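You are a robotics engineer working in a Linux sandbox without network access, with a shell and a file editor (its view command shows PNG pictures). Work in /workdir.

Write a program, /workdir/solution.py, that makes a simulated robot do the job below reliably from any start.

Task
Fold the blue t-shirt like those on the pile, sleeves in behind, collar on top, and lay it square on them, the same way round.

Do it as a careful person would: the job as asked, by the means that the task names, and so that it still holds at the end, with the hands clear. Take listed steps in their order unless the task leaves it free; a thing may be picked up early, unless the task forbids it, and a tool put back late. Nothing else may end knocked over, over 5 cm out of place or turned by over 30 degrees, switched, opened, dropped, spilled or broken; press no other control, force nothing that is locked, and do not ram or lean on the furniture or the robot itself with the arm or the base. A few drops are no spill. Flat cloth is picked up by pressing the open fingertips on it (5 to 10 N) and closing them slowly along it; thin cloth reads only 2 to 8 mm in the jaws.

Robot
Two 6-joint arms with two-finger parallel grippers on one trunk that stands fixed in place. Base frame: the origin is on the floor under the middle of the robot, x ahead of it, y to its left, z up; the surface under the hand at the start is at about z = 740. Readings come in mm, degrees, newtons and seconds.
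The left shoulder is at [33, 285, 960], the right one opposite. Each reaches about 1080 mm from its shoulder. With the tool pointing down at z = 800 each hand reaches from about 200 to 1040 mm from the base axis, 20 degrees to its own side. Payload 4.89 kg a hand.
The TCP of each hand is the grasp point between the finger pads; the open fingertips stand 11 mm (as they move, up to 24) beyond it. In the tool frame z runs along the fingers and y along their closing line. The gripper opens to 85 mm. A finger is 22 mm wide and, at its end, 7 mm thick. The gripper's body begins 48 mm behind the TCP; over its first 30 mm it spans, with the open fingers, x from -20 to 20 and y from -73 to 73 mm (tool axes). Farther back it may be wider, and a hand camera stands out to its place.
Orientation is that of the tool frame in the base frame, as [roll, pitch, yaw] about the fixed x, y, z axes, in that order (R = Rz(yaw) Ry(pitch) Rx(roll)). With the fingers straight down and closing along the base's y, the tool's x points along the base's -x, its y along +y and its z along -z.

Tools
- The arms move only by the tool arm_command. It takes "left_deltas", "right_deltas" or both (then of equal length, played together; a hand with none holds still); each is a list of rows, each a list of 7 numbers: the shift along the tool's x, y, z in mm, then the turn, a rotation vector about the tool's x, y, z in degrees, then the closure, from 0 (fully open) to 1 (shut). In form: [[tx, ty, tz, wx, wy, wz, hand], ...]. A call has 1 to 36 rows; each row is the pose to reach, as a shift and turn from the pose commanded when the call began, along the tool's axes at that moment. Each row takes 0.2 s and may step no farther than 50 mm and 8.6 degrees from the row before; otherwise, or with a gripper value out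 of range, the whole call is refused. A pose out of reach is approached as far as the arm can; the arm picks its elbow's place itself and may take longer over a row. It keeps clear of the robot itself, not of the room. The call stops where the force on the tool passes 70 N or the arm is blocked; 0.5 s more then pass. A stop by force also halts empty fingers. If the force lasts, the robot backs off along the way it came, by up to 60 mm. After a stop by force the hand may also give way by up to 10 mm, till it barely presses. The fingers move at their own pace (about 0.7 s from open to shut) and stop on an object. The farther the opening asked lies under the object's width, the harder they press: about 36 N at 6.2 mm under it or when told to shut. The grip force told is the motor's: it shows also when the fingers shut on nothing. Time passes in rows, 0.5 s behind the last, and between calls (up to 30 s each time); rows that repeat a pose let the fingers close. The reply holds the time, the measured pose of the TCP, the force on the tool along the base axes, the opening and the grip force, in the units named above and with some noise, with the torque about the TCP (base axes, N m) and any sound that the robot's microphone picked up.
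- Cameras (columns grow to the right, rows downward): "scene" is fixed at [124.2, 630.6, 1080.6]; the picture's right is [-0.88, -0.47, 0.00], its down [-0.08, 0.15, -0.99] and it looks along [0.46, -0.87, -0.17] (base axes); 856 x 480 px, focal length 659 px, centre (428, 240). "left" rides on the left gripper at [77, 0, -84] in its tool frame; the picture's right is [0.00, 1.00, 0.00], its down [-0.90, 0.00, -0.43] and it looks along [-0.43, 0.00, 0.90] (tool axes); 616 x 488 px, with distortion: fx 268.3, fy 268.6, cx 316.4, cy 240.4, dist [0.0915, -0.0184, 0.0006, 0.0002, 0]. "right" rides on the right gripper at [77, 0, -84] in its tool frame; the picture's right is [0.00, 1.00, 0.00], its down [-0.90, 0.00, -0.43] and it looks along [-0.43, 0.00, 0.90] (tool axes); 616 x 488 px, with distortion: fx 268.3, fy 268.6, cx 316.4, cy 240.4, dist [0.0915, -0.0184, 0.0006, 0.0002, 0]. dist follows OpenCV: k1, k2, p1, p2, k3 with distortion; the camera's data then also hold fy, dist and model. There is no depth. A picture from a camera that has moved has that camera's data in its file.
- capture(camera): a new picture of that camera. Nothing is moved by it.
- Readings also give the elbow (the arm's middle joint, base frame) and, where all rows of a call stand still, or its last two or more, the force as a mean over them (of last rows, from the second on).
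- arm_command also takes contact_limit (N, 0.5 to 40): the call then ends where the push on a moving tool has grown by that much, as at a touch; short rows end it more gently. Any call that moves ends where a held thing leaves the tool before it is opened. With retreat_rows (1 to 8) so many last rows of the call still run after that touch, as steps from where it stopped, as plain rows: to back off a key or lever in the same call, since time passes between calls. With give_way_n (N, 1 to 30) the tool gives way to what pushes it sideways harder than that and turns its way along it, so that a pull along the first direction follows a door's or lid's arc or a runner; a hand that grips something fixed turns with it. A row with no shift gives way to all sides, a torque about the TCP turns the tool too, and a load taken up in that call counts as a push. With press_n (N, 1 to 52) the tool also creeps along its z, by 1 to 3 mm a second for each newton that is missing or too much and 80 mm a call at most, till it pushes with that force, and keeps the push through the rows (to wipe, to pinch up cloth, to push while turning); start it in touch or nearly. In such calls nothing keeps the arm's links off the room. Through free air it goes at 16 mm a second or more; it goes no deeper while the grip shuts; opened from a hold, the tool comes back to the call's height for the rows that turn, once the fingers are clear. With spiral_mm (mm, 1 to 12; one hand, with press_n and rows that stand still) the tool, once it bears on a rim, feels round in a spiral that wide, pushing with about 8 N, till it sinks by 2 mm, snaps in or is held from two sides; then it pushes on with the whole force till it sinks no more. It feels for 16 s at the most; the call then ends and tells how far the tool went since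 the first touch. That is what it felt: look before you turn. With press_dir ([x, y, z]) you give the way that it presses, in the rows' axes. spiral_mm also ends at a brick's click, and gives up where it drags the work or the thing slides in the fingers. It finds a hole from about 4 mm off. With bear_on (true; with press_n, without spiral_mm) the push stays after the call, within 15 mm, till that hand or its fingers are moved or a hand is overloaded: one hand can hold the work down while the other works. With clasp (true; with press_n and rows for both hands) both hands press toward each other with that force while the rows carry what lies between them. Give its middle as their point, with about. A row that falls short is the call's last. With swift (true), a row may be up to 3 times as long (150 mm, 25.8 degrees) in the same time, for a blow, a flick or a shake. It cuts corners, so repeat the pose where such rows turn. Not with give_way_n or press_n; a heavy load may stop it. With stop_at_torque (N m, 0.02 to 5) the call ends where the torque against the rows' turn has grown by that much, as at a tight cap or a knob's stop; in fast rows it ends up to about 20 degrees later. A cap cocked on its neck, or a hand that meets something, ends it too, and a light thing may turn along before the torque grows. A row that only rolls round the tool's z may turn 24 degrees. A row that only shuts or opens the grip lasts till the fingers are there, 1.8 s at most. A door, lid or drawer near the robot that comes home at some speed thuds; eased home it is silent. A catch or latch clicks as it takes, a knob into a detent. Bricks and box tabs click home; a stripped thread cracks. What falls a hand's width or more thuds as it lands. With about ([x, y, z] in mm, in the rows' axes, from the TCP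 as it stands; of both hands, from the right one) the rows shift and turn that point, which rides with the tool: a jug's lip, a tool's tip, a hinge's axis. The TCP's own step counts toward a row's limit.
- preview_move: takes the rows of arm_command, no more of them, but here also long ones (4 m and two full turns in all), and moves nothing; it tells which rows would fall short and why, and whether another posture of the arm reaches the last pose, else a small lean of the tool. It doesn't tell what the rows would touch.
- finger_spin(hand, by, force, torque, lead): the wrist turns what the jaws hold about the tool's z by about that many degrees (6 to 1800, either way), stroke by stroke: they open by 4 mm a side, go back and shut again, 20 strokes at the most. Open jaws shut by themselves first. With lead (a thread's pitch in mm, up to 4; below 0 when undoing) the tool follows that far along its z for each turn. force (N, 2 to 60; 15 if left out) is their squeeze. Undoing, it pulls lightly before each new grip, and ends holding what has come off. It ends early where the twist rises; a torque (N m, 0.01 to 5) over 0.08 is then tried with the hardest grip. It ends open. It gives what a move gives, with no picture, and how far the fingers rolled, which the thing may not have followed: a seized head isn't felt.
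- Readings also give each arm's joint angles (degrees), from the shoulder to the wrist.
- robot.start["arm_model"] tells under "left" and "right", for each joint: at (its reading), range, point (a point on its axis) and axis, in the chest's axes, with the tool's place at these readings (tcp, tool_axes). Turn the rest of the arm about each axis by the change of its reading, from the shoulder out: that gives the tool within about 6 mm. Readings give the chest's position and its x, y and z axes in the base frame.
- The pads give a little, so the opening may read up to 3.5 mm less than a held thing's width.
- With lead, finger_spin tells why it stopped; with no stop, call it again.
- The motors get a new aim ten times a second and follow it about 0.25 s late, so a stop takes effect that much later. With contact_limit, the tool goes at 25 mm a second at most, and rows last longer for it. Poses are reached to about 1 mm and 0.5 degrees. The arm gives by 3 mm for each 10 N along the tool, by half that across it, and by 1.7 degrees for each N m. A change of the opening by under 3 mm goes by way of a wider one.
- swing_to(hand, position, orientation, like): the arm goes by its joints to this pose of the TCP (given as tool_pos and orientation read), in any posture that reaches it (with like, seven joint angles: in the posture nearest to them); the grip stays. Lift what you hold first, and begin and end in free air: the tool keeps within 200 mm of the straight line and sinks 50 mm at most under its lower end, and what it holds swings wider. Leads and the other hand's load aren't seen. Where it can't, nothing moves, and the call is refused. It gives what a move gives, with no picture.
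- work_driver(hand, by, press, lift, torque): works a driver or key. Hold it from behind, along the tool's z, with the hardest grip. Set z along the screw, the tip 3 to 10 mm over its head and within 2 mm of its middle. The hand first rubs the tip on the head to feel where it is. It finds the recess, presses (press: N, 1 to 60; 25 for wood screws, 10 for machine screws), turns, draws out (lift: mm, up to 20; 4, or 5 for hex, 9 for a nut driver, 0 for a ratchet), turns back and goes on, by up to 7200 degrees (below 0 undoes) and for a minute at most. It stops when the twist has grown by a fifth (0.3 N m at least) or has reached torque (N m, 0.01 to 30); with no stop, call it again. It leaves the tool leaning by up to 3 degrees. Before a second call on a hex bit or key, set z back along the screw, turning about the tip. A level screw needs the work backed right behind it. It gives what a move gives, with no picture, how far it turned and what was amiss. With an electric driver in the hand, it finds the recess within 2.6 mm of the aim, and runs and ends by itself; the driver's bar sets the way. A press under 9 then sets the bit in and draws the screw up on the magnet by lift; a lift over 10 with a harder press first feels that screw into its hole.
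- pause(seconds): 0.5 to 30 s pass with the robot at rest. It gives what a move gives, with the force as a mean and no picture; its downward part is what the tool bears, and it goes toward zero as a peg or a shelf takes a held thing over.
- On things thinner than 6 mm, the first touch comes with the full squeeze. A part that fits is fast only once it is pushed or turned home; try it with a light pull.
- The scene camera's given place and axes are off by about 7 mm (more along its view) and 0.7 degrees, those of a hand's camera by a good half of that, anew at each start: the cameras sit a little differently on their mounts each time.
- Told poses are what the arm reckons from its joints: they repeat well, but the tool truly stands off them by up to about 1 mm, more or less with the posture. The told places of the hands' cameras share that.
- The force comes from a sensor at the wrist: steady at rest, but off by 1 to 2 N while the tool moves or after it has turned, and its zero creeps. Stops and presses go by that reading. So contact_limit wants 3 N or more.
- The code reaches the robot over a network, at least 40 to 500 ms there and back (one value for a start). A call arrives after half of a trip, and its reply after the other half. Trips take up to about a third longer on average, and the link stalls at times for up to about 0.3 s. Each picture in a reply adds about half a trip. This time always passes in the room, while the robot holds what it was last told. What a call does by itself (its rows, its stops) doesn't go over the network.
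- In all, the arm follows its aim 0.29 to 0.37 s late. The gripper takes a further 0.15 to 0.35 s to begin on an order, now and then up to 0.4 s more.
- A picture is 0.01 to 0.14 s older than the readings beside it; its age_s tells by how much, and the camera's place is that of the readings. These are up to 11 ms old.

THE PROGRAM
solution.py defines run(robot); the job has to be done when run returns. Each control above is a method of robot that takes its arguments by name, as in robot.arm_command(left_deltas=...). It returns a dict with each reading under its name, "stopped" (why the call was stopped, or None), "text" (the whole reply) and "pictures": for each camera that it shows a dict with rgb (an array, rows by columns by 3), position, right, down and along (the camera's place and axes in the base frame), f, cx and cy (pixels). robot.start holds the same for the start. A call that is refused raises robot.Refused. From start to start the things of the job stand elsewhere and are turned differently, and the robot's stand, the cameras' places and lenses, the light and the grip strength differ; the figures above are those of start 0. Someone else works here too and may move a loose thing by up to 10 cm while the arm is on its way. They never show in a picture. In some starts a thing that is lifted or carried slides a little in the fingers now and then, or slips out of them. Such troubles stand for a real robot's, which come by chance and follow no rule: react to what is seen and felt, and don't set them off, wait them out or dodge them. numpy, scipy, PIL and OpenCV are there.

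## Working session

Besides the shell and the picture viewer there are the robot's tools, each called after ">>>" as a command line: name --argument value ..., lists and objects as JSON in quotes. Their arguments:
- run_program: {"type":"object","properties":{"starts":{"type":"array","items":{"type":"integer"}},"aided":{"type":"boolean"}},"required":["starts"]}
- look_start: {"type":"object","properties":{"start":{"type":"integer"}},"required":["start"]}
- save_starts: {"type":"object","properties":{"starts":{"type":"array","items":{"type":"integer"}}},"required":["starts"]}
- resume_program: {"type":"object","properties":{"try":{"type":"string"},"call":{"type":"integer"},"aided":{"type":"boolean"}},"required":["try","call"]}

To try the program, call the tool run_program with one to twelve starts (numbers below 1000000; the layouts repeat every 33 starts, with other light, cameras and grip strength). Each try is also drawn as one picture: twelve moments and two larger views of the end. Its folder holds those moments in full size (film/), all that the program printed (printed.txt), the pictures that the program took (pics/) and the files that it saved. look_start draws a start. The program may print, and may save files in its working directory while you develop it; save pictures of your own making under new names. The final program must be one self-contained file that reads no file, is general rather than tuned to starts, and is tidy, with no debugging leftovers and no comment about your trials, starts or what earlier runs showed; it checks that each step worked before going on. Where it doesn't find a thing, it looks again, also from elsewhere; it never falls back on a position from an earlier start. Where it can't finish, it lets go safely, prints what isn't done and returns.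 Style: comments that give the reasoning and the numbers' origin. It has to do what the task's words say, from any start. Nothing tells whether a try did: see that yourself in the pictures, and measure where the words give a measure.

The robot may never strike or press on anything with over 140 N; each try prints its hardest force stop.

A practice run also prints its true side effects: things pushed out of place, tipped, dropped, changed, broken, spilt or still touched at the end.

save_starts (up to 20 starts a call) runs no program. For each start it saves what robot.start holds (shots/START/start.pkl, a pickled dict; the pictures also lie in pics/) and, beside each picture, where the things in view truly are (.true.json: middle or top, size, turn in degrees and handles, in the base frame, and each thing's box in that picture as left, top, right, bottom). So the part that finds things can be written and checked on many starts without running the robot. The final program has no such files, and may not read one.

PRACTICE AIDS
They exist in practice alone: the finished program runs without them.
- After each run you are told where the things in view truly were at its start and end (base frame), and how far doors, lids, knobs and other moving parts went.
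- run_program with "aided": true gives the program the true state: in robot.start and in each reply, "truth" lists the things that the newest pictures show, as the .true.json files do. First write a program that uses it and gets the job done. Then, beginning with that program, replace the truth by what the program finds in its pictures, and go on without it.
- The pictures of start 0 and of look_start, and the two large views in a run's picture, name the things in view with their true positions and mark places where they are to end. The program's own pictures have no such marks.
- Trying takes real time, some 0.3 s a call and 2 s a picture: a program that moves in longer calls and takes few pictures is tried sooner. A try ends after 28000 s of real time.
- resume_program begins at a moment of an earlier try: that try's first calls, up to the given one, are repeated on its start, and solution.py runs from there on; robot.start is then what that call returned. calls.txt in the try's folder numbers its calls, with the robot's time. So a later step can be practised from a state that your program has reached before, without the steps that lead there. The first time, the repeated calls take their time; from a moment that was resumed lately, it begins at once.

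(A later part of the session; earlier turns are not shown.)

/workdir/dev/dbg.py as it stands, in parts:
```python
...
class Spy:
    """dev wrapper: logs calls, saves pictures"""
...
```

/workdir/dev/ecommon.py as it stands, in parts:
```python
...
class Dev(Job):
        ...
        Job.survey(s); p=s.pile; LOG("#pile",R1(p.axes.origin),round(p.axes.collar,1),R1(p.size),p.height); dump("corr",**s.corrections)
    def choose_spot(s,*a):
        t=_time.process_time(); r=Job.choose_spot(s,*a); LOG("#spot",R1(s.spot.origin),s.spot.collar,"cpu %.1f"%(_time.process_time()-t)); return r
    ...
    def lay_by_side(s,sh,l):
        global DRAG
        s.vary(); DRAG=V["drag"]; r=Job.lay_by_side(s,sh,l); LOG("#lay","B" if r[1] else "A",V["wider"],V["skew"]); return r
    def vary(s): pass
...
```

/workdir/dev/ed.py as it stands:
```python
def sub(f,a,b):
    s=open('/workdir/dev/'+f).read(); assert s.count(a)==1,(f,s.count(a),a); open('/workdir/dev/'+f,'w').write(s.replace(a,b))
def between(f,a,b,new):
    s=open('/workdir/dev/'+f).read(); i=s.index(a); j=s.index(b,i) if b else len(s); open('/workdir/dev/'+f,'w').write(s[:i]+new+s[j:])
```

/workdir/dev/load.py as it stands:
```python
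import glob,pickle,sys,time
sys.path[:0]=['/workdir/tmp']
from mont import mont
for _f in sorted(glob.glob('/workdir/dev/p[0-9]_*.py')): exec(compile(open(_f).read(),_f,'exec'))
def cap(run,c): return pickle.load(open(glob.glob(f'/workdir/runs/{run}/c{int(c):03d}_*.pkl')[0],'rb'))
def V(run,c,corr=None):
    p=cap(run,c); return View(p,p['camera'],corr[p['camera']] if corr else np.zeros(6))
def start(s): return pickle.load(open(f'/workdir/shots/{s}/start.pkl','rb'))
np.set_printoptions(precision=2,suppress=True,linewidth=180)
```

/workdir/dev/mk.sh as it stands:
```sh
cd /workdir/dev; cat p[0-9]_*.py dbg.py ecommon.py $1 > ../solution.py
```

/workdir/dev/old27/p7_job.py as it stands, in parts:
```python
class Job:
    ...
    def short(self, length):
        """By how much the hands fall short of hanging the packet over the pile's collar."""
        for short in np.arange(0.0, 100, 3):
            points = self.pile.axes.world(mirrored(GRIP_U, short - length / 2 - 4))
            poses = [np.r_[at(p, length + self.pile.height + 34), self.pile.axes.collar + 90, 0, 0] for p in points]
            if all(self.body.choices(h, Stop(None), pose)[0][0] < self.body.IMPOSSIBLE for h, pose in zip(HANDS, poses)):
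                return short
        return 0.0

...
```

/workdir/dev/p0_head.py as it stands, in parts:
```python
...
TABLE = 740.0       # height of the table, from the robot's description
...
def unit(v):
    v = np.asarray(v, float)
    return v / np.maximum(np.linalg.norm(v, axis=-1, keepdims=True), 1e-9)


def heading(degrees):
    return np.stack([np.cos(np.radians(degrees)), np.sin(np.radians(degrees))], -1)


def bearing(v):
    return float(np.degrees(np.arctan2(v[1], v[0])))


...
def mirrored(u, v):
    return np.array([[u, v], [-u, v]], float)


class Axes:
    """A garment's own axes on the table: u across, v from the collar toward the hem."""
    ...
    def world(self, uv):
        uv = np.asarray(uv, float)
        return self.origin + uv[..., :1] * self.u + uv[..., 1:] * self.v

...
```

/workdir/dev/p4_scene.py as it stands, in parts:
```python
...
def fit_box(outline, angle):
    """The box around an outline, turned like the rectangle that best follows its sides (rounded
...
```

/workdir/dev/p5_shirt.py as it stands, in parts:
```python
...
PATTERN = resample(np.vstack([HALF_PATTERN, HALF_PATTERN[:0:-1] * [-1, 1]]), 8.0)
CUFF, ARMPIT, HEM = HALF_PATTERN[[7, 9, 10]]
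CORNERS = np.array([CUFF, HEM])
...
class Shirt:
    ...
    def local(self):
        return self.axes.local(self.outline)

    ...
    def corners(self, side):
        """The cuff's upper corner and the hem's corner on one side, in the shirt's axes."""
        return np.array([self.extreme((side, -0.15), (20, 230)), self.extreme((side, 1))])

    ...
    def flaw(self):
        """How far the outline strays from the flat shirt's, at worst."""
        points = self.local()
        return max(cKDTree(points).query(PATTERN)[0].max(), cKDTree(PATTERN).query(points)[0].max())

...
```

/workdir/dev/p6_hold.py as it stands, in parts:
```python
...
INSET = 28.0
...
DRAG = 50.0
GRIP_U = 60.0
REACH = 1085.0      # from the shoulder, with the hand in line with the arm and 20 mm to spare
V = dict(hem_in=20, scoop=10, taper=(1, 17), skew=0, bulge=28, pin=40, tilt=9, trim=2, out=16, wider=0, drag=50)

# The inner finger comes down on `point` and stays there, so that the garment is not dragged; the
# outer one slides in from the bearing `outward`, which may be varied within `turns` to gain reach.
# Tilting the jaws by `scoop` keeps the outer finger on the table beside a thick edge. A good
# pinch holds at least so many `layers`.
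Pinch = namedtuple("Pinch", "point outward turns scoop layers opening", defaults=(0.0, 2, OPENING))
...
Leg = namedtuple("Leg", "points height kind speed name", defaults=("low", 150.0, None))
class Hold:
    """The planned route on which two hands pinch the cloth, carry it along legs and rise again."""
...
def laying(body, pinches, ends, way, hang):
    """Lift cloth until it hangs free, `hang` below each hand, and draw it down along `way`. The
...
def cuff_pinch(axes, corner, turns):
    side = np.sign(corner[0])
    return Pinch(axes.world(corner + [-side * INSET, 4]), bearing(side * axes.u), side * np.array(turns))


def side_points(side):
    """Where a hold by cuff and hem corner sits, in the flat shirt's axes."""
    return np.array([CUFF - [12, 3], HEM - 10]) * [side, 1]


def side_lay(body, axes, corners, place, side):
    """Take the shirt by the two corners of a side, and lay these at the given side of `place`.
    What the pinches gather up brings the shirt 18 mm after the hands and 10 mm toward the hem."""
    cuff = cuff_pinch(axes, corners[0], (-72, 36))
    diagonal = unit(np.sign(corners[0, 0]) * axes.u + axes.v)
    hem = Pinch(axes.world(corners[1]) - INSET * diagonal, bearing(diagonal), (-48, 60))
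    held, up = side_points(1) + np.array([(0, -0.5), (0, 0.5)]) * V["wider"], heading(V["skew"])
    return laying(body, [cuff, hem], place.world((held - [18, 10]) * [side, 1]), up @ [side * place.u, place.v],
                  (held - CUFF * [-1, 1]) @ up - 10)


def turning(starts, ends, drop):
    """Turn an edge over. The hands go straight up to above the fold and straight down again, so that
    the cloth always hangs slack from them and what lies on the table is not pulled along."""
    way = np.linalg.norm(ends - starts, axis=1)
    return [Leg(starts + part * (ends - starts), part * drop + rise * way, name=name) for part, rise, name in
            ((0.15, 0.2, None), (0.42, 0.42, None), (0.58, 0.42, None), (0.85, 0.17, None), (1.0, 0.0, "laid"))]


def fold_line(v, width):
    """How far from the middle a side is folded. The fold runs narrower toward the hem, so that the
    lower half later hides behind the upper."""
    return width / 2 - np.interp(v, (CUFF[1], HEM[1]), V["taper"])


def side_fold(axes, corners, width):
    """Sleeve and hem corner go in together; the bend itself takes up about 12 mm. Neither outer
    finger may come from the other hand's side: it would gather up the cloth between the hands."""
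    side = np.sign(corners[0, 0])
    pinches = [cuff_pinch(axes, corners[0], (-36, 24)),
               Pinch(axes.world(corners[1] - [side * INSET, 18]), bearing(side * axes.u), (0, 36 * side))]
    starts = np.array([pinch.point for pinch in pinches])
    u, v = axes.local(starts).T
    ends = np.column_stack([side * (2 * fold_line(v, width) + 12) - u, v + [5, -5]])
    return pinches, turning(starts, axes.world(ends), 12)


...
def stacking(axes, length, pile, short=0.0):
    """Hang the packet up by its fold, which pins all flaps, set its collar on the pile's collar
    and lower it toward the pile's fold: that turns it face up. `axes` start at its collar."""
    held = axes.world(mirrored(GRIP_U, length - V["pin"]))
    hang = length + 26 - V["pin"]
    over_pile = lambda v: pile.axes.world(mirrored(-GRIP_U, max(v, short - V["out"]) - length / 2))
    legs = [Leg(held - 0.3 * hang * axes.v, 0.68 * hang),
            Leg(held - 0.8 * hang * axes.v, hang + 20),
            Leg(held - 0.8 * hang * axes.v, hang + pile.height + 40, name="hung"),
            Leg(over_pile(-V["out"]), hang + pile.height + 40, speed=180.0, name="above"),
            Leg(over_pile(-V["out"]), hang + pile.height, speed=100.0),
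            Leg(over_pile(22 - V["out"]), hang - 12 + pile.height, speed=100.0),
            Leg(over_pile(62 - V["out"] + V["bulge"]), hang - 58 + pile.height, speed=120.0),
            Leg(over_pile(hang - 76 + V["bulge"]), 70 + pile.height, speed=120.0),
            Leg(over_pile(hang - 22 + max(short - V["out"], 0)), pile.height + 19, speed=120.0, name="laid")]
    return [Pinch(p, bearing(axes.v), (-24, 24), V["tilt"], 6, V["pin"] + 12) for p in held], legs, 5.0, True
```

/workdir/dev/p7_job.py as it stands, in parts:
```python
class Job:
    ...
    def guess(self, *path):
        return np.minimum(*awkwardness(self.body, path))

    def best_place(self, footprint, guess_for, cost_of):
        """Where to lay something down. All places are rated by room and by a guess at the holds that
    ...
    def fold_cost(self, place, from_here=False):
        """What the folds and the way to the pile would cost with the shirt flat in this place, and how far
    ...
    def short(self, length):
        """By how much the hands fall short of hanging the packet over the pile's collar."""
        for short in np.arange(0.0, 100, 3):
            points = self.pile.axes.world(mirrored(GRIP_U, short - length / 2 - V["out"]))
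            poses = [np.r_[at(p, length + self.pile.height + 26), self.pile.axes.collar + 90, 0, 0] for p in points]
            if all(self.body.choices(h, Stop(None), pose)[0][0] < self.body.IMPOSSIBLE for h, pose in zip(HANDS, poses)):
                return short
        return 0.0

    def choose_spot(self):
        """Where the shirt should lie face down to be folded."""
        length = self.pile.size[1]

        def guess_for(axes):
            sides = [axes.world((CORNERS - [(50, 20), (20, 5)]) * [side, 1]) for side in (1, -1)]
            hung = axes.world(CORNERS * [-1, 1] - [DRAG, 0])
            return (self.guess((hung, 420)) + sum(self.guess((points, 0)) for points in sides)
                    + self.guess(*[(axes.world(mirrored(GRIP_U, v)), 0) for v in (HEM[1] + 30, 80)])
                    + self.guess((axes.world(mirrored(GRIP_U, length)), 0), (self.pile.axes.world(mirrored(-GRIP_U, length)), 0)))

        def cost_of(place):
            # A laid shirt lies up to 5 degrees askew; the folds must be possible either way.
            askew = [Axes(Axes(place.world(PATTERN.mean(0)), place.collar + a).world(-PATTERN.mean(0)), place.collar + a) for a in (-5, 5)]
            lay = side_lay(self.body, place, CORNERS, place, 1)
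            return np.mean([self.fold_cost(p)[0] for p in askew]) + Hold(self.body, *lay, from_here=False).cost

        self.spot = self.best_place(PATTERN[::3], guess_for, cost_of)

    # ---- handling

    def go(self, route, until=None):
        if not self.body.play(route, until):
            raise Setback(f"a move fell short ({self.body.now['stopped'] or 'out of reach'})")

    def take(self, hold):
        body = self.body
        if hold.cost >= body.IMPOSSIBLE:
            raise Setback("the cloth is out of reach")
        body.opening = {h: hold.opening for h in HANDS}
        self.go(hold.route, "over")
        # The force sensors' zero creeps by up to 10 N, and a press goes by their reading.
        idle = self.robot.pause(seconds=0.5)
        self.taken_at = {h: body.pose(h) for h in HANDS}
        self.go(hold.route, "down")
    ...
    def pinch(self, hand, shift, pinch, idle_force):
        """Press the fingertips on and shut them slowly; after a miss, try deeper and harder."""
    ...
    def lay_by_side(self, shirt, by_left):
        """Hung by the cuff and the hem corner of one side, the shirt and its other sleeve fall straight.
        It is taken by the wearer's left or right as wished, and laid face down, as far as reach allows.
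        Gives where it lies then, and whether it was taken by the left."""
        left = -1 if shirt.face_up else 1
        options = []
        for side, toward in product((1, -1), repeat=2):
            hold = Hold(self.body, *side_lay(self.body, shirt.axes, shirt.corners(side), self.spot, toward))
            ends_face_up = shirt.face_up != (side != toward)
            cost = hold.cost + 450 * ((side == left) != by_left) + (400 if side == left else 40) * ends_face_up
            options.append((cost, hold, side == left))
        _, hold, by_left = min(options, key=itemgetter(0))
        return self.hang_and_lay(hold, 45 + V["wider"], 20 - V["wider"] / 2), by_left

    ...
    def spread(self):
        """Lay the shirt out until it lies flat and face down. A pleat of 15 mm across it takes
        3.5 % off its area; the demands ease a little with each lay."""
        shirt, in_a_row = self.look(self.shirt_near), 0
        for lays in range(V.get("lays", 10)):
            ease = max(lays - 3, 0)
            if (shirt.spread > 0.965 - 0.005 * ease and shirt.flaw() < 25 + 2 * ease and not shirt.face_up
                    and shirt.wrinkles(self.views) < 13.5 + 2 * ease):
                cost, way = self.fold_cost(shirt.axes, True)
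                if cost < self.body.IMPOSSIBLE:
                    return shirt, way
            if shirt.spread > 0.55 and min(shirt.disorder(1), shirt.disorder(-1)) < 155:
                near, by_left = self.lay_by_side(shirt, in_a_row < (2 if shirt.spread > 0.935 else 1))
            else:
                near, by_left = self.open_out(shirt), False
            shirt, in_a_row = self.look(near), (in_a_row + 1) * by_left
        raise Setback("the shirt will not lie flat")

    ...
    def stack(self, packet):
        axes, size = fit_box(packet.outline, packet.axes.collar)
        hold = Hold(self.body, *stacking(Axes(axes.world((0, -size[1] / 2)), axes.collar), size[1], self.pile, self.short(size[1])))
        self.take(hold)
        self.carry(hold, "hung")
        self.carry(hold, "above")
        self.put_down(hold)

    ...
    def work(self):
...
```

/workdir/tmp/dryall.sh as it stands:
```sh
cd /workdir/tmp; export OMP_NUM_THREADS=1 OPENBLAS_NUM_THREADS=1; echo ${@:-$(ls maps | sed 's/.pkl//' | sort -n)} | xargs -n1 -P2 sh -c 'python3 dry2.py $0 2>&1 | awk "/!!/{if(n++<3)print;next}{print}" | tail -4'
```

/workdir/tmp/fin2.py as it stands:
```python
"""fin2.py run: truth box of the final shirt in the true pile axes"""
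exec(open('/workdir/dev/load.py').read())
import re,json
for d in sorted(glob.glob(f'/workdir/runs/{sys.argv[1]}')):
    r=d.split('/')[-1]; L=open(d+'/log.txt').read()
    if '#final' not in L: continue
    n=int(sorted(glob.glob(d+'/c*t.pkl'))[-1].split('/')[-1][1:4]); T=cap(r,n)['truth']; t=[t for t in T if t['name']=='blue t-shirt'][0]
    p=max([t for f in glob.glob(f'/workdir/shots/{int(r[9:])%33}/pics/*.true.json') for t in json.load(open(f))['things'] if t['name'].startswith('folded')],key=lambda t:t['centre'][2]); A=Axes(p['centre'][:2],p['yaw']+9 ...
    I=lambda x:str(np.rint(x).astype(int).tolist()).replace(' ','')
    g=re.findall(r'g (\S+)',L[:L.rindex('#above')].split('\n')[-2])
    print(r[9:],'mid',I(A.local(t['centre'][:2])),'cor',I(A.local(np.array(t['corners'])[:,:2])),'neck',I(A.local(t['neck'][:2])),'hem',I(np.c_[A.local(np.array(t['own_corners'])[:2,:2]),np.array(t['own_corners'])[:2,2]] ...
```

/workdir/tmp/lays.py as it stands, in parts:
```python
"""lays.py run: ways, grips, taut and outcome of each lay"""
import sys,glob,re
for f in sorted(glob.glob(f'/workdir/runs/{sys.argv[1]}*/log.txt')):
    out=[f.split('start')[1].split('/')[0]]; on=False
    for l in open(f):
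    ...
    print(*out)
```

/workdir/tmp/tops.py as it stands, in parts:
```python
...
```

```bash
cd /workdir/dev; mkdir -p old30; cp p*.py old30/; python3 - <<'E'
from ed import *
between("p6_hold.py","def side_lay(","def turning(",'''def side_lay(body, axes, corners, place, side, slant=LEVEL):
    """Take the shirt by the two corners of a side, and lay these at the given side of `place`, coming
    `slant` degrees from the collar's end. What the pinches gather up brings the shirt 15 mm after the hands."""
    cuff = cuff_pinch(axes, corners[0], (-72, 36))
    diagonal = unit(np.sign(corners[0, 0]) * axes.u + axes.v)
    hem = Pinch(axes.world(corners[1]) - INSET * diagonal, bearing(diagonal), (-48, 60))
    held, up = side_points(1), heading(slant)
    return laying(body, [cuff, hem], place.world((held - 15 * up) * [side, 1]), up @ [side * place.u, place.v],
                  (held - CUFF * [-1, 1]) @ up - 10)


''')
sub("p6_hold.py","GRIP_U = 60.0\n","GRIP_U = 60.0\nLEVEL = 16.0\n")
sub("p6_hold.py",'''    pinches = [cuff_pinch(axes, corners[0], (-36, 24)),
               Pinch(axes.world(corners[1] - [side * INSET, 18]), bearing(side * axes.u), (0, 36 * side))]
    starts = np.array([pinch.point for pinch in pinches])
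    u, v = axes.local(starts).T
    ends = np.column_stack([side * (2 * fold_line(v, width) + 12) - u, v + [5, -5]])
    return pinches, turning(starts, axes.world(ends), 12)''','''    pinches = [cuff_pinch(axes, corners[0], (-36, 24)),
               Pinch(axes.world(corners[1] - [side * INSET, 18]), bearing(side * axes.u), (0, 36 * side))]
    # Ripples in the flap come out as it is lifted, so the way is that of a smooth shirt's corners.
    starts = CORNERS - [(INSET + 6, 2), (INSET + 4, 22)]
    ends = np.column_stack([2 * fold_line(starts[:, 1], width) + 12 - starts[:, 0], starts[:, 1] + [5, -5]])
    return pinches, turning(axes.world(starts * [side, 1]), axes.world(ends * [side, 1]), 12)''')
s=open("p6_hold.py").read(); i=s.index("    held = axes.world(mirrored(GRIP_U, length - V")
open("p6_hold.py","w").write(s[:i]+'''    held = axes.world(mirrored(GRIP_U, length - V["pin"]))
    hang = length + 26 - V["pin"]
    over_pile = lambda v: pile.axes.world(mirrored(-GRIP_U, v + short - length / 2))
    legs = [Leg(held - 0.3 * hang * axes.v, 0.68 * hang),
            Leg(held - 0.8 * hang * axes.v, hang + 20),
            Leg(held - 0.8 * hang * axes.v, hang + pile.height + 40, name="hung"),
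            Leg(over_pile(-4), hang + pile.height + 40, speed=180.0, name="above"),
            Leg(over_pile(-4), hang + pile.height, speed=100.0),
            Leg(over_pile(0.53 * hang), 0.62 * hang + pile.height, speed=120.0),
            Leg(over_pile(hang - 16), pile.height + 19, speed=120.0, name="laid")]
    return [Pinch(p, bearing(axes.v), (-24, 24), 10, 6, V["pin"] + 12) for p in held], legs, 5.0, True


''')
between("p6_hold.py","V = dict(","\n\n# The inner finger","V = dict(hem_in=20, scoop=10, taper=(1, 17), pin=32, trim=0)")
sub("p7_job.py",'short - length / 2 - V["out"]','short - length / 2 - 4')
between("p7_job.py","    def choose_spot(","    # ---- handling",'''    def choose_spot(self):
        """Where the shirt should lie face down to be folded."""
        length = self.pile.size[1]

        def snags(axes):        # the trailing hem corner bunches up if it sweeps over the pile
            sweep = HEM * [-1, 1] - np.outer((20, 45, 70), heading(LEVEL))
            return (self.body.ground(axes.world(sweep)) > TABLE).sum(-1)

        def guess_for(axes):
            sides = [axes.world((CORNERS - [(50, 20), (20, 5)]) * [side, 1]) for side in (1, -1)]
            hung = axes.world(CORNERS * [-1, 1] - [DRAG + 20, 100])
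            return (self.guess((hung, 420)) + sum(self.guess((points, 0)) for points in sides) + 2 * snags(axes)
                    + self.guess(*[(axes.world(mirrored(GRIP_U, v)), 0) for v in (HEM[1] + 30, 80)])
                    + self.guess((axes.world(mirrored(GRIP_U, length)), 0), (self.pile.axes.world(mirrored(-GRIP_U, length)), 0)))

        def cost_of(place):
            # A laid shirt lies up to 4 degrees askew; the folds must be possible either way.
            askew = [Axes(Axes(place.world(PATTERN.mean(0)), place.collar + a).world(-PATTERN.mean(0)), place.collar + a) for a in (-4, 4)]
            return (np.mean([self.fold_cost(p)[0] for p in askew]) + 15 * snags(place)
                    + self.side_hold(place, CORNERS, place, 1, False)[0])

        self.spot = self.best_place(PATTERN[::3], guess_for, cost_of)

    def side_hold(self, axes, corners, place, side, from_here=True):
        """Cost and hold for a lay by one side. With the hands level the shirt hangs evenly between them;
        drawn straight across, which is only for want of reach, it tends to pleat."""
        best = (np.inf,)
        for slant, drawback in ((LEVEL, 0), (0.0, 200)):
            if best[0] > drawback:
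                hold = Hold(self.body, *side_lay(self.body, axes, corners, place, side, slant), from_here=from_here)
                best = min(best, (hold.cost + drawback, hold), key=itemgetter(0))
        return best

''')
sub("p7_job.py",'''            hold = Hold(self.body, *side_lay(self.body, shirt.axes, shirt.corners(side), self.spot, toward))
''','''            cost, hold = self.side_hold(shirt.axes, shirt.corners(side), self.spot, toward)
''')
sub("p7_job.py","cost = hold.cost + 450","cost += 450")
sub("p7_job.py",'45 + V["wider"], 20 - V["wider"] / 2)','45, 20)')
sub("p7_job.py",'''shirt.spread > 0.965 - 0.005 * ease and shirt.flaw() < 25 + 2 * ease''','''shirt.spread > 0.978 - 0.008 * ease and shirt.flaw() < 22 + 5 * ease''')
sub("p7_job.py","< 13.5 + 2 * ease","< 13 + 2 * ease")
sub("p7_job.py",'''        axes, size = fit_box(packet.outline, packet.axes.collar)
        hold = Hold(self.body, *stacking(Axes(axes.world((0, -size[1] / 2)), axes.collar), size[1], self.pile, self.short(size[1])))
''','''        box, (_, length) = fit_box(packet.outline, packet.axes.collar)
        axes = Axes(box.origin, (box.collar + packet.axes.collar) / 2)
        hold = Hold(self.body, *stacking(Axes(axes.world((0, -length / 2)), axes.collar), length, self.pile, self.short(length)))
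''')
sub("ecommon.py",'''        global DRAG
        s.vary(); DRAG=V["drag"]; r=''','''        s.vary(); r=''')
sub("ecommon.py",''',V["wider"],V["skew"])''',")")
E
cat > e24.py <<'E'
def run(robot):
    r=Spy(robot); V.update(lays=7,attempts=1); Dev(r).work()
E
sh mk.sh e24.py; cd ../tmp; time SEED=1 timeout 570 sh dryall.sh 22 0 1 7 2 10 31 15 | cut -c1-260
```

```text
0 17s [687, -271] 280.0 cpu 7.4 1.6 3.0 1.2 1.3 8.2 17.5 t=144.2
1 22s [627, -299] 250.0 cpu 6.1 2.4 3.2 1.1 4.2 13.3 7.3 t=149.8
7 76s [986, -77] 350.0 cpu 66.9 4.5 29.3 3.7 12.5 9.5 48.4 t=144.0
22 280s [736, 487] 94.0 cpu 260.5 17.1 35.1 2.0 d20 0.7 6.3 46.8 118.7 t=164.8
  !! right spare [-2.] spin [19.] [977. 121. 783.]
2 181s [1069, 14] 330.0 cpu 122.9 15.4 38.3 65.1 34.5 d80 17.8 36.3 18.8 64.5 t=192.8
31 100s [838, -324] 260.0 cpu 77.6 12.4 37.6 1.7 d140 0.7 4.8 25.7 48.6 t=170.0
10 225s [842, -269] 260.0 cpu 164.5 12.3 47.1 20.8 20.8 1.6 d60 0.5 17.9 34.7 11.2 t=226.0
15 137s [799, -250] 280.0 cpu 124.7 17.5 20.7 1.1 d100 0.5 2.6 7.7 65.8 t=171.2
real	8m57.906s
user	17m3.170s
sys	0m1.648s
```

>>> run_program --starts '[364,365,368,370,372,373,376,378,381,385,387,394]' --aided true

```text
start 364: the program ran to its end; ended at 320 s after 143 calls; force stops 1, the hardest at 70 N; side effects: none; picture: runs/031_start364/film.png
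truly, at the start (base frame, mm): blue t-shirt middle [464.0, -84.0, 766.0], its own corners (two of the hem, then the upper outer ends) [[480.0, -95.0, 741.0], [461.0, -31.0, 741.0], [447.0, 9.0, 745.0], [511.0, -171.0, 741.0]], the middle of its top edge [490.0, 27.0, 741.0], 24% lying open; folded blue t-shirt middle [423.0, 244.0, 792.0], turned -101.0 degrees; folded blue t-shirt middle [425.0, 229.0, 771.0], turned -100.0 degrees; folded blue t-shirt middle [431.0, 236.0, 750.0], turned -103.0 degrees; touch-up case middle [685.0, -495.0, 755.0], turned -90.0 degrees
truly, at the end (base frame, mm): blue t-shirt middle [403.0, 246.0, 817.0], its own corners (two of the hem, then the upper outer ends) [[486.0, 312.0, 806.0], [441.0, 161.0, 813.0], [454.0, 263.0, 810.0], [441.0, 206.0, 817.0]], the middle of its top edge [529.0, 216.0, 804.0], 31% lying open; folded blue t-shirt middle [423.0, 244.0, 792.0], turned -101.0 degrees; folded blue t-shirt middle [425.0, 229.0, 771.0], turned -100.0 degrees; folded blue t-shirt middle [431.0, 236.0, 750.0], turned -103.0 degrees; touch-up case middle [685.0, -495.0, 755.0], turned -90.0 degrees

start 365: the program ran to its end; ended at 447 s after 139 calls; force stops 0; side effects: none; picture: runs/031_start365/film.png
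truly, at the start (base frame, mm): blue t-shirt middle [785.0, -289.0, 766.0], its own corners (two of the hem, then the upper outer ends) [[801.0, -279.0, 741.0], [735.0, -269.0, 741.0], [693.0, -264.0, 745.0], [884.0, -284.0, 741.0]], the middle of its top edge [696.0, -217.0, 741.0], 24% lying open; folded blue t-shirt middle [607.0, -45.0, 792.0], turned -50.0 degrees; folded blue t-shirt middle [616.0, -51.0, 771.0], turned -49.0 degrees; folded blue t-shirt middle [618.0, -44.0, 750.0], turned -52.0 degrees
truly, at the end (base frame, mm): blue t-shirt middle [833.0, 133.0, 746.0], its own corners (two of the hem, then the upper outer ends) [[697.0, 288.0, 722.0], [658.0, 105.0, 745.0], [757.0, -96.0, 751.0], [1054.0, 264.0, 747.0]], the middle of its top edge [984.0, 22.0, 747.0], 81% lying open; folded blue t-shirt middle [610.0, -50.0, 792.0], turned -52.0 degrees; folded blue t-shirt middle [617.0, -51.0, 771.0], turned -49.0 degrees; folded blue t-shirt middle [618.0, -44.0, 750.0], turned -52.0 degrees
Setback: the shirt will not lie flat.

start 368: the program ran to its end; ended at 267 s after 115 calls; force stops 0; side effects: none; picture: runs/031_start368/film.png
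truly, at the start (base frame, mm): blue t-shirt middle [486.0, -219.0, 766.0], its own corners (two of the hem, then the upper outer ends) [[504.0, -224.0, 741.0], [465.0, -170.0, 741.0], [439.0, -137.0, 745.0], [559.0, -285.0, 741.0]], the middle of its top edge [473.0, -105.0, 741.0], 24% lying open; folded blue t-shirt middle [539.0, 84.0, 792.0], turned -107.0 degrees; folded blue t-shirt middle [539.0, 73.0, 771.0], turned -106.0 degrees; folded blue t-shirt middle [546.0, 79.0, 750.0], turned -109.0 degrees; touch-up case middle [685.0, -645.0, 755.0], turned -90.0 degrees
truly, at the end (base frame, mm): blue t-shirt middle [519.0, 88.0, 817.0], its own corners (two of the hem, then the upper outer ends) [[599.0, 131.0, 804.0], [556.0, 12.0, 812.0], [576.0, 103.0, 808.0], [557.0, 55.0, 813.0]], the middle of its top edge [643.0, 48.0, 804.0], 31% lying open; folded blue t-shirt middle [539.0, 84.0, 792.0], turned -107.0 degrees; folded blue t-shirt middle [539.0, 73.0, 771.0], turned -106.0 degrees; folded blue t-shirt middle [546.0, 79.0, 750.0], turned -109.0 degrees; touch-up case middle [685.0, -645.0, 755.0], turned -90.0 degrees

start 370: the program ran to its end; ended at 336 s after 144 calls; force stops 0; side effects: none; picture: runs/031_start370/film.png
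truly, at the start (base frame, mm): blue t-shirt middle [666.0, -31.0, 766.0], its own corners (two of the hem, then the upper outer ends) [[682.0, -20.0, 741.0], [616.0, -13.0, 741.0], [574.0, -9.0, 745.0], [765.0, -22.0, 741.0]], the middle of its top edge [574.0, 38.0, 741.0], 24% lying open; folded blue t-shirt middle [508.0, 252.0, 792.0], turned -38.0 degrees; folded blue t-shirt middle [513.0, 255.0, 771.0], turned -37.0 degrees; folded blue t-shirt middle [513.0, 263.0, 750.0], turned -40.0 degrees
truly, at the end (base frame, mm): blue t-shirt middle [749.0, -86.0, 746.0], its own corners (two of the hem, then the upper outer ends) [[703.0, 124.0, 742.0], [918.0, 72.0, 744.0], [929.0, -265.0, 752.0], [503.0, -59.0, 748.0]], the middle of its top edge [675.0, -257.0, 742.0], 87% lying open; folded blue t-shirt middle [508.0, 252.0, 792.0], turned -38.0 degrees; folded blue t-shirt middle [513.0, 255.0, 771.0], turned -37.0 degrees; folded blue t-shirt middle [513.0, 263.0, 750.0], turned -40.0 degrees
Setback: the shirt will not lie flat.

start 372: the program ran to its end; ended at 276 s after 115 calls; force stops 0; side effects: none; picture: runs/031_start372/film.png
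truly, at the start (base frame, mm): blue t-shirt middle [660.0, -90.0, 766.0], its own corners (two of the hem, then the upper outer ends) [[677.0, -97.0, 741.0], [646.0, -39.0, 741.0], [625.0, -2.0, 745.0], [723.0, -166.0, 741.0]], the middle of its top edge [663.0, 25.0, 741.0], 24% lying open; folded blue t-shirt middle [668.0, 249.0, 792.0], turned -95.0 degrees; folded blue t-shirt middle [671.0, 239.0, 771.0], turned -94.0 degrees; folded blue t-shirt middle [677.0, 242.0, 750.0], turned -97.0 degrees; touch-up case middle [885.0, -495.0, 755.0], turned -90.0 degrees
truly, at the end (base frame, mm): blue t-shirt middle [653.0, 246.0, 817.0], its own corners (two of the hem, then the upper outer ends) [[727.0, 314.0, 806.0], [720.0, 195.0, 805.0], [698.0, 237.0, 813.0], [707.0, 207.0, 826.0]], the middle of its top edge [776.0, 219.0, 804.0], 29% lying open; folded blue t-shirt middle [668.0, 249.0, 792.0], turned -95.0 degrees; folded blue t-shirt middle [671.0, 239.0, 771.0], turned -94.0 degrees; folded blue t-shirt middle [677.0, 242.0, 750.0], turned -97.0 degrees; touch-up case middle [885.0, -495.0, 755.0], turned -90.0 degrees

start 373: the program ran to its end; ended at 195 s after 69 calls; force stops 0; side effects: none; picture: runs/031_start373/film.png
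truly, at the start (base frame, mm): blue t-shirt middle [780.0, -110.0, 766.0], its own corners (two of the hem, then the upper outer ends) [[798.0, -106.0, 741.0], [739.0, -76.0, 741.0], [701.0, -58.0, 745.0], [875.0, -136.0, 741.0]], the middle of its top edge [717.0, -14.0, 741.0], 23% lying open; folded blue t-shirt middle [575.0, 135.0, 792.0], turned -61.0 degrees; folded blue t-shirt middle [583.0, 128.0, 771.0], turned -60.0 degrees; folded blue t-shirt middle [583.0, 137.0, 750.0], turned -63.0 degrees
truly, at the end (base frame, mm): blue t-shirt middle [802.0, -23.0, 746.0], its own corners (two of the hem, then the upper outer ends) [[742.0, 211.0, 742.0], [956.0, 153.0, 744.0], [1014.0, -146.0, 750.0], [546.0, -65.0, 749.0]], the middle of its top edge [762.0, -219.0, 742.0], 85% lying open; folded blue t-shirt middle [575.0, 135.0, 792.0], turned -62.0 degrees; folded blue t-shirt middle [583.0, 128.0, 771.0], turned -60.0 degrees; folded blue t-shirt middle [583.0, 137.0, 750.0], turned -63.0 degrees
Setback: the cloth could not be pinched.

start 376: the program ran to its end; ended at 253 s after 112 calls; force stops 0; side effects: none; picture: runs/031_start376/film.png
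truly, at the start (base frame, mm): blue t-shirt middle [385.0, -196.0, 766.0], its own corners (two of the hem, then the upper outer ends) [[402.0, -204.0, 741.0], [376.0, -143.0, 741.0], [359.0, -105.0, 745.0], [441.0, -277.0, 741.0]], the middle of its top edge [399.0, -82.0, 741.0], 24% lying open; folded blue t-shirt middle [393.0, 146.0, 792.0], turned -89.0 degrees; folded blue t-shirt middle [399.0, 141.0, 771.0], turned -88.0 degrees; folded blue t-shirt middle [403.0, 145.0, 750.0], turned -90.0 degrees; touch-up case middle [635.0, -595.0, 755.0], turned -90.0 degrees; shoe brush middle [525.0, -745.0, 757.0], turned 2.0 degrees
truly, at the end (base frame, mm): blue t-shirt middle [710.0, -52.0, 748.0], its own corners (two of the hem, then the upper outer ends) [[775.0, 140.0, 758.0], [795.0, 134.0, 765.0], [658.0, -132.0, 766.0], [704.0, -153.0, 754.0]], the middle of its top edge [644.0, -243.0, 742.0], 52% lying open; folded blue t-shirt middle [393.0, 146.0, 792.0], turned -89.0 degrees; folded blue t-shirt middle [399.0, 141.0, 771.0], turned -88.0 degrees; folded blue t-shirt middle [403.0, 145.0, 750.0], turned -90.0 degrees; touch-up case middle [635.0, -595.0, 755.0], turned -90.0 degrees; shoe brush middle [525.0, -745.0, 757.0], turned 2.0 degrees
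Setback: the cloth could not be pinched.

start 378: the program ran to its end; ended at 295 s after 131 calls; force stops 0; side effects: none; picture: runs/031_start378/film.png
truly, at the start (base frame, mm): blue t-shirt middle [742.0, 133.0, 766.0], its own corners (two of the hem, then the upper outer ends) [[761.0, 130.0, 741.0], [717.0, 179.0, 741.0], [688.0, 210.0, 745.0], [821.0, 73.0, 741.0]], the middle of its top edge [719.0, 245.0, 741.0], 24% lying open; folded blue t-shirt middle [752.0, 432.0, 792.0], turned -103.0 degrees; folded blue t-shirt middle [754.0, 419.0, 771.0], turned -102.0 degrees; folded blue t-shirt middle [760.0, 425.0, 750.0], turned -105.0 degrees
truly, at the end (base frame, mm): blue t-shirt middle [707.0, 65.0, 749.0], its own corners (two of the hem, then the upper outer ends) [[711.0, 282.0, 760.0], [749.0, 278.0, 766.0], [665.0, -12.0, 768.0], [722.0, -39.0, 758.0]], the middle of its top edge [683.0, -135.0, 742.0], 50% lying open; folded blue t-shirt middle [752.0, 432.0, 792.0], turned -103.0 degrees; folded blue t-shirt middle [754.0, 419.0, 771.0], turned -102.0 degrees; folded blue t-shirt middle [760.0, 425.0, 750.0], turned -105.0 degrees
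Setback: the cloth could not be pinched.

start 381: the program ran to its end; ended at 276 s after 118 calls; force stops 0; side effects: none; picture: runs/031_start381/film.png
truly, at the start (base frame, mm): blue t-shirt middle [567.0, -41.0, 766.0], its own corners (two of the hem, then the upper outer ends) [[582.0, -53.0, 741.0], [570.0, 13.0, 741.0], [561.0, 54.0, 745.0], [604.0, -132.0, 741.0]], the middle of its top edge [606.0, 67.0, 741.0], 24% lying open; folded blue t-shirt middle [599.0, 292.0, 792.0], turned -86.0 degrees; folded blue t-shirt middle [605.0, 290.0, 771.0], turned -85.0 degrees; folded blue t-shirt middle [610.0, 294.0, 750.0], turned -88.0 degrees
truly, at the end (base frame, mm): blue t-shirt middle [576.0, 291.0, 817.0], its own corners (two of the hem, then the upper outer ends) [[646.0, 320.0, 807.0], [639.0, 259.0, 811.0], [623.0, 320.0, 821.0], [604.0, 252.0, 828.0]], the middle of its top edge [708.0, 304.0, 804.0], 29% lying open; folded blue t-shirt middle [599.0, 292.0, 792.0], turned -86.0 degrees; folded blue t-shirt middle [605.0, 290.0, 771.0], turned -85.0 degrees; folded blue t-shirt middle [610.0, 294.0, 750.0], turned -88.0 degrees

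start 385: the program ran to its end; ended at 408 s after 158 calls; force stops 0; side effects: none; picture: runs/031_start385/film.png
truly, at the start (base frame, mm): blue t-shirt middle [629.0, 281.0, 766.0], its own corners (two of the hem, then the upper outer ends) [[647.0, 285.0, 741.0], [590.0, 318.0, 741.0], [553.0, 339.0, 745.0], [722.0, 249.0, 741.0]], the middle of its top edge [572.0, 381.0, 741.0], 24% lying open; folded blue t-shirt middle [479.0, 528.0, 792.0], turned -56.0 degrees; folded blue t-shirt middle [491.0, 519.0, 771.0], turned -54.0 degrees; folded blue t-shirt middle [491.0, 528.0, 750.0], turned -57.0 degrees
truly, at the end (base frame, mm): blue t-shirt middle [472.0, 518.0, 816.0], its own corners (two of the hem, then the upper outer ends) [[490.0, 590.0, 812.0], [576.0, 525.0, 807.0], [522.0, 560.0, 816.0], [510.0, 514.0, 810.0]], the middle of its top edge [575.0, 583.0, 804.0], 30% lying open; folded blue t-shirt middle [479.0, 528.0, 792.0], turned -56.0 degrees; folded blue t-shirt middle [491.0, 519.0, 771.0], turned -54.0 degrees; folded blue t-shirt middle [491.0, 528.0, 750.0], turned -57.0 degrees

start 387: the program ran to its end; ended at 288 s after 136 calls; force stops 0; side effects: none; picture: runs/031_start387/film.png
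truly, at the start (base frame, mm): blue t-shirt middle [473.0, -185.0, 766.0], its own corners (two of the hem, then the upper outer ends) [[492.0, -185.0, 741.0], [441.0, -142.0, 741.0], [409.0, -115.0, 745.0], [559.0, -233.0, 741.0]], the middle of its top edge [435.0, -76.0, 741.0], 24% lying open; folded blue t-shirt middle [538.0, 64.0, 792.0], turned -72.0 degrees; folded blue t-shirt middle [544.0, 58.0, 771.0], turned -71.0 degrees; touch-up case middle [685.0, -645.0, 755.0], turned -90.0 degrees; folded blue t-shirt middle [548.0, 68.0, 750.0], turned -74.0 degrees; shoe brush middle [575.0, -795.0, 757.0], turned 2.0 degrees
truly, at the end (base frame, mm): blue t-shirt middle [518.0, 55.0, 819.0], its own corners (two of the hem, then the upper outer ends) [[557.0, 110.0, 808.0], [591.0, 52.0, 804.0], [534.0, 109.0, 824.0], [572.0, 35.0, 822.0]], the middle of its top edge [643.0, 99.0, 804.0], 28% lying open; folded blue t-shirt middle [538.0, 64.0, 792.0], turned -72.0 degrees; folded blue t-shirt middle [544.0, 58.0, 771.0], turned -71.0 degrees; touch-up case middle [685.0, -645.0, 755.0], turned -90.0 degrees; folded blue t-shirt middle [548.0, 68.0, 750.0], turned -74.0 degrees; shoe brush middle [575.0, -795.0, 757.0], turned 2.0 degrees

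start 394: the program ran to its end; ended at 282 s after 122 calls; force stops 0; side effects: none; picture: runs/031_start394/film.png
truly, at the start (base frame, mm): blue t-shirt middle [756.0, -18.0, 766.0], its own corners (two of the hem, then the upper outer ends) [[774.0, -25.0, 741.0], [741.0, 33.0, 741.0], [719.0, 69.0, 745.0], [820.0, -93.0, 741.0]], the middle of its top edge [758.0, 97.0, 741.0], 24% lying open; folded blue t-shirt middle [851.0, 276.0, 792.0], turned -97.0 degrees; folded blue t-shirt middle [854.0, 264.0, 771.0], turned -96.0 degrees; folded blue t-shirt middle [860.0, 267.0, 750.0], turned -99.0 degrees
truly, at the end (base frame, mm): blue t-shirt middle [830.0, 286.0, 820.0], its own corners (two of the hem, then the upper outer ends) [[901.0, 311.0, 810.0], [883.0, 249.0, 808.0], [867.0, 317.0, 818.0], [888.0, 260.0, 821.0]], the middle of its top edge [960.0, 276.0, 804.0], 29% lying open; folded blue t-shirt middle [851.0, 276.0, 792.0], turned -97.0 degrees; folded blue t-shirt middle [854.0, 264.0, 771.0], turned -96.0 degrees; folded blue t-shirt middle [860.0, 267.0, 750.0], turned -99.0 degrees
```

```bash
cd /workdir/tmp; python3 lays.py 031; python3 fin2.py '031*'; python3 tops.py 031; grep -E "^#(why|!)" ../runs/031*/log.txt | grep -v "\[\]$" | cut -c9-230; rm -f a.png; python3 seq.py a.png 200 10 -4,-2,-1,f,s $(cd ../runs; ls -d 031*)
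```

```text
364 @280 t320 B w13 98/34 | B w10 100/32 | A w11 100/16 |
365 @327 B w15 95/39 | l12,r36 t330 B w26 91/42 | l24,r24 t312 B w20 91/47 | l-36,r60 t336 A w45 94/44U | l24,r24 t336 A w62 85/83U | l12,r24 t328 A w61 81/98U |
368 @250 r0,l12 B w10 102/12 |
370 @250 r24,l0 t237 B w32 79/90 | A w48 98/24U | B w26 92/41 | A w46 100/23U | B w26 94/27 | r-12,l24 B w28 88/69 |
372 @260 t321 B w10 99/20 |
373 @260 r36,l60 B w38 88/89 | r24,l0
376 @250 B w10 100/25 | r0,l12 B w8 104/13 |
378 @260 r-72,l-12 B w10 101/17 | r-60,l36 B w8 101/21 |
381 @100 B w9 100/16 |
385 @94 t273 B w30 72/77 | l0,r-12 t333 A w23 80/75 | l12,r0 B w22 87/46 | l0,r-12 A w9 101/12 |
387 @280 t304 B w8 100/22 | t317 B w9 101/17 |
394 @260 t343 B w10 101/15 |
364 mid [-2,20] cor [[-92,113],[-102,-95],[91,-94],[95,106]] neck [-7,-109] hem [[79,-49,806],[-78,-34,813]] 844 6.1 5.1 [0,8] ang -1.5 [192,224] h 97 1890 [-5,23]
368 mid [-2,20] cor [[-93,116],[-100,-97],[93,-93],[87,115]] neck [-4,-110] hem [[62,-44,804],[-64,-37,812]] 841 6.4 7.6 [0,6] ang 0.4 [198,225] h 97 1868 [1,28]
372 mid [-4,15] cor [[-91,111],[-97,-101],[85,-97],[80,110]] neck [-20,-110] hem [[70,-53,806],[-49,-57,805]] 839 6.8 6.8 [0,5] ang -0.2 [187,225] h 94 1063 [22,25]
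381 mid [1,23] cor [[92,115],[-91,108],[-91,-93],[89,-92]] neck [4,-110] hem [[25,-49,807],[-36,-38,811]] 841 7.2 7.6 [0,7] ang -0.1 [189,229] h 91 1910 [6,30]
385 mid [-4,11] cor [[-100,99],[-108,-95],[91,-98],[82,110]] neck [-8,-110] hem [[45,-44,812],[-57,-79,807]] 840 7.2 6.8 [-1,4] ang 0.8 [200,226] h 88 1954 [-2,25]
387 mid [-2,22] cor [[72,112],[-81,112],[-87,-102],[85,-90]] neck [1,-111] hem [[38,-32,808],[-28,-47,804]] 846 6.7 6.4 [-1,6] ang 1.6 [169,224] h 100 1296 [11,20]
394 mid [7,22] cor [[81,119],[-84,104],[-64,-115],[107,-83]] neck [13,-108] hem [[41,-45,810],[-23,-35,808]] 844 7.5 7.2 [9,12] ang 3.4 [175,222] h 100 1909 [-3,31]
031_start364  flat 23 strip (29, 432, [182, 187, 187, 173, 151]) packet (42, 224, [179, 185, 195]) final 42 ('[192, 224]', '97')
031_start368  flat 17 strip (37, 437, [189, 189, 185, 179, 159]) packet (44, 222, [186, 189, 195]) final 39 ('[198, 225]', '97')
031_start372  flat 24 strip (38, 432, [171, 174, 175, 173, 149]) packet (44, 226, [168, 176, 182]) final 37 ('[187, 225]', '94')
031_start381  flat 21 strip (32, 434, [183, 185, 183, 179, 164]) packet (39, 218, [180, 185, 190]) final 39 ('[189, 229]', '91')
031_start385  flat 22 strip (34, 432, [188, 189, 187, 177, 159]) packet (46, 214, [185, 190, 192]) final 38 ('[200, 226]', '88')
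031_start387  flat 17 strip (33, 437, [171, 168, 160, 164, 155]) packet (46, 217, [172, 174, 172]) final 44 ('[169, 224]', '100')
031_start394  flat 30 strip (32, 437, [178, 183, 183, 182, 168]) packet (52, 216, [175, 181, 183]) final 42 ('[175, 222]', '100')
031_start365/log.txt:#! the shirt will not lie flat
031_start370/log.txt:#! the shirt will not lie flat
031_start372/log.txt:#! faults ['it is not smooth and square', 'it does not lie face up, the same way round']
031_start373/log.txt:#! the cloth could not be pinched
031_start376/log.txt:#! the cloth could not be pinched
031_start378/log.txt:#! the cloth could not be pinched
031_start394/log.txt:#! faults ['cloth sticks out by over 15 mm']
```

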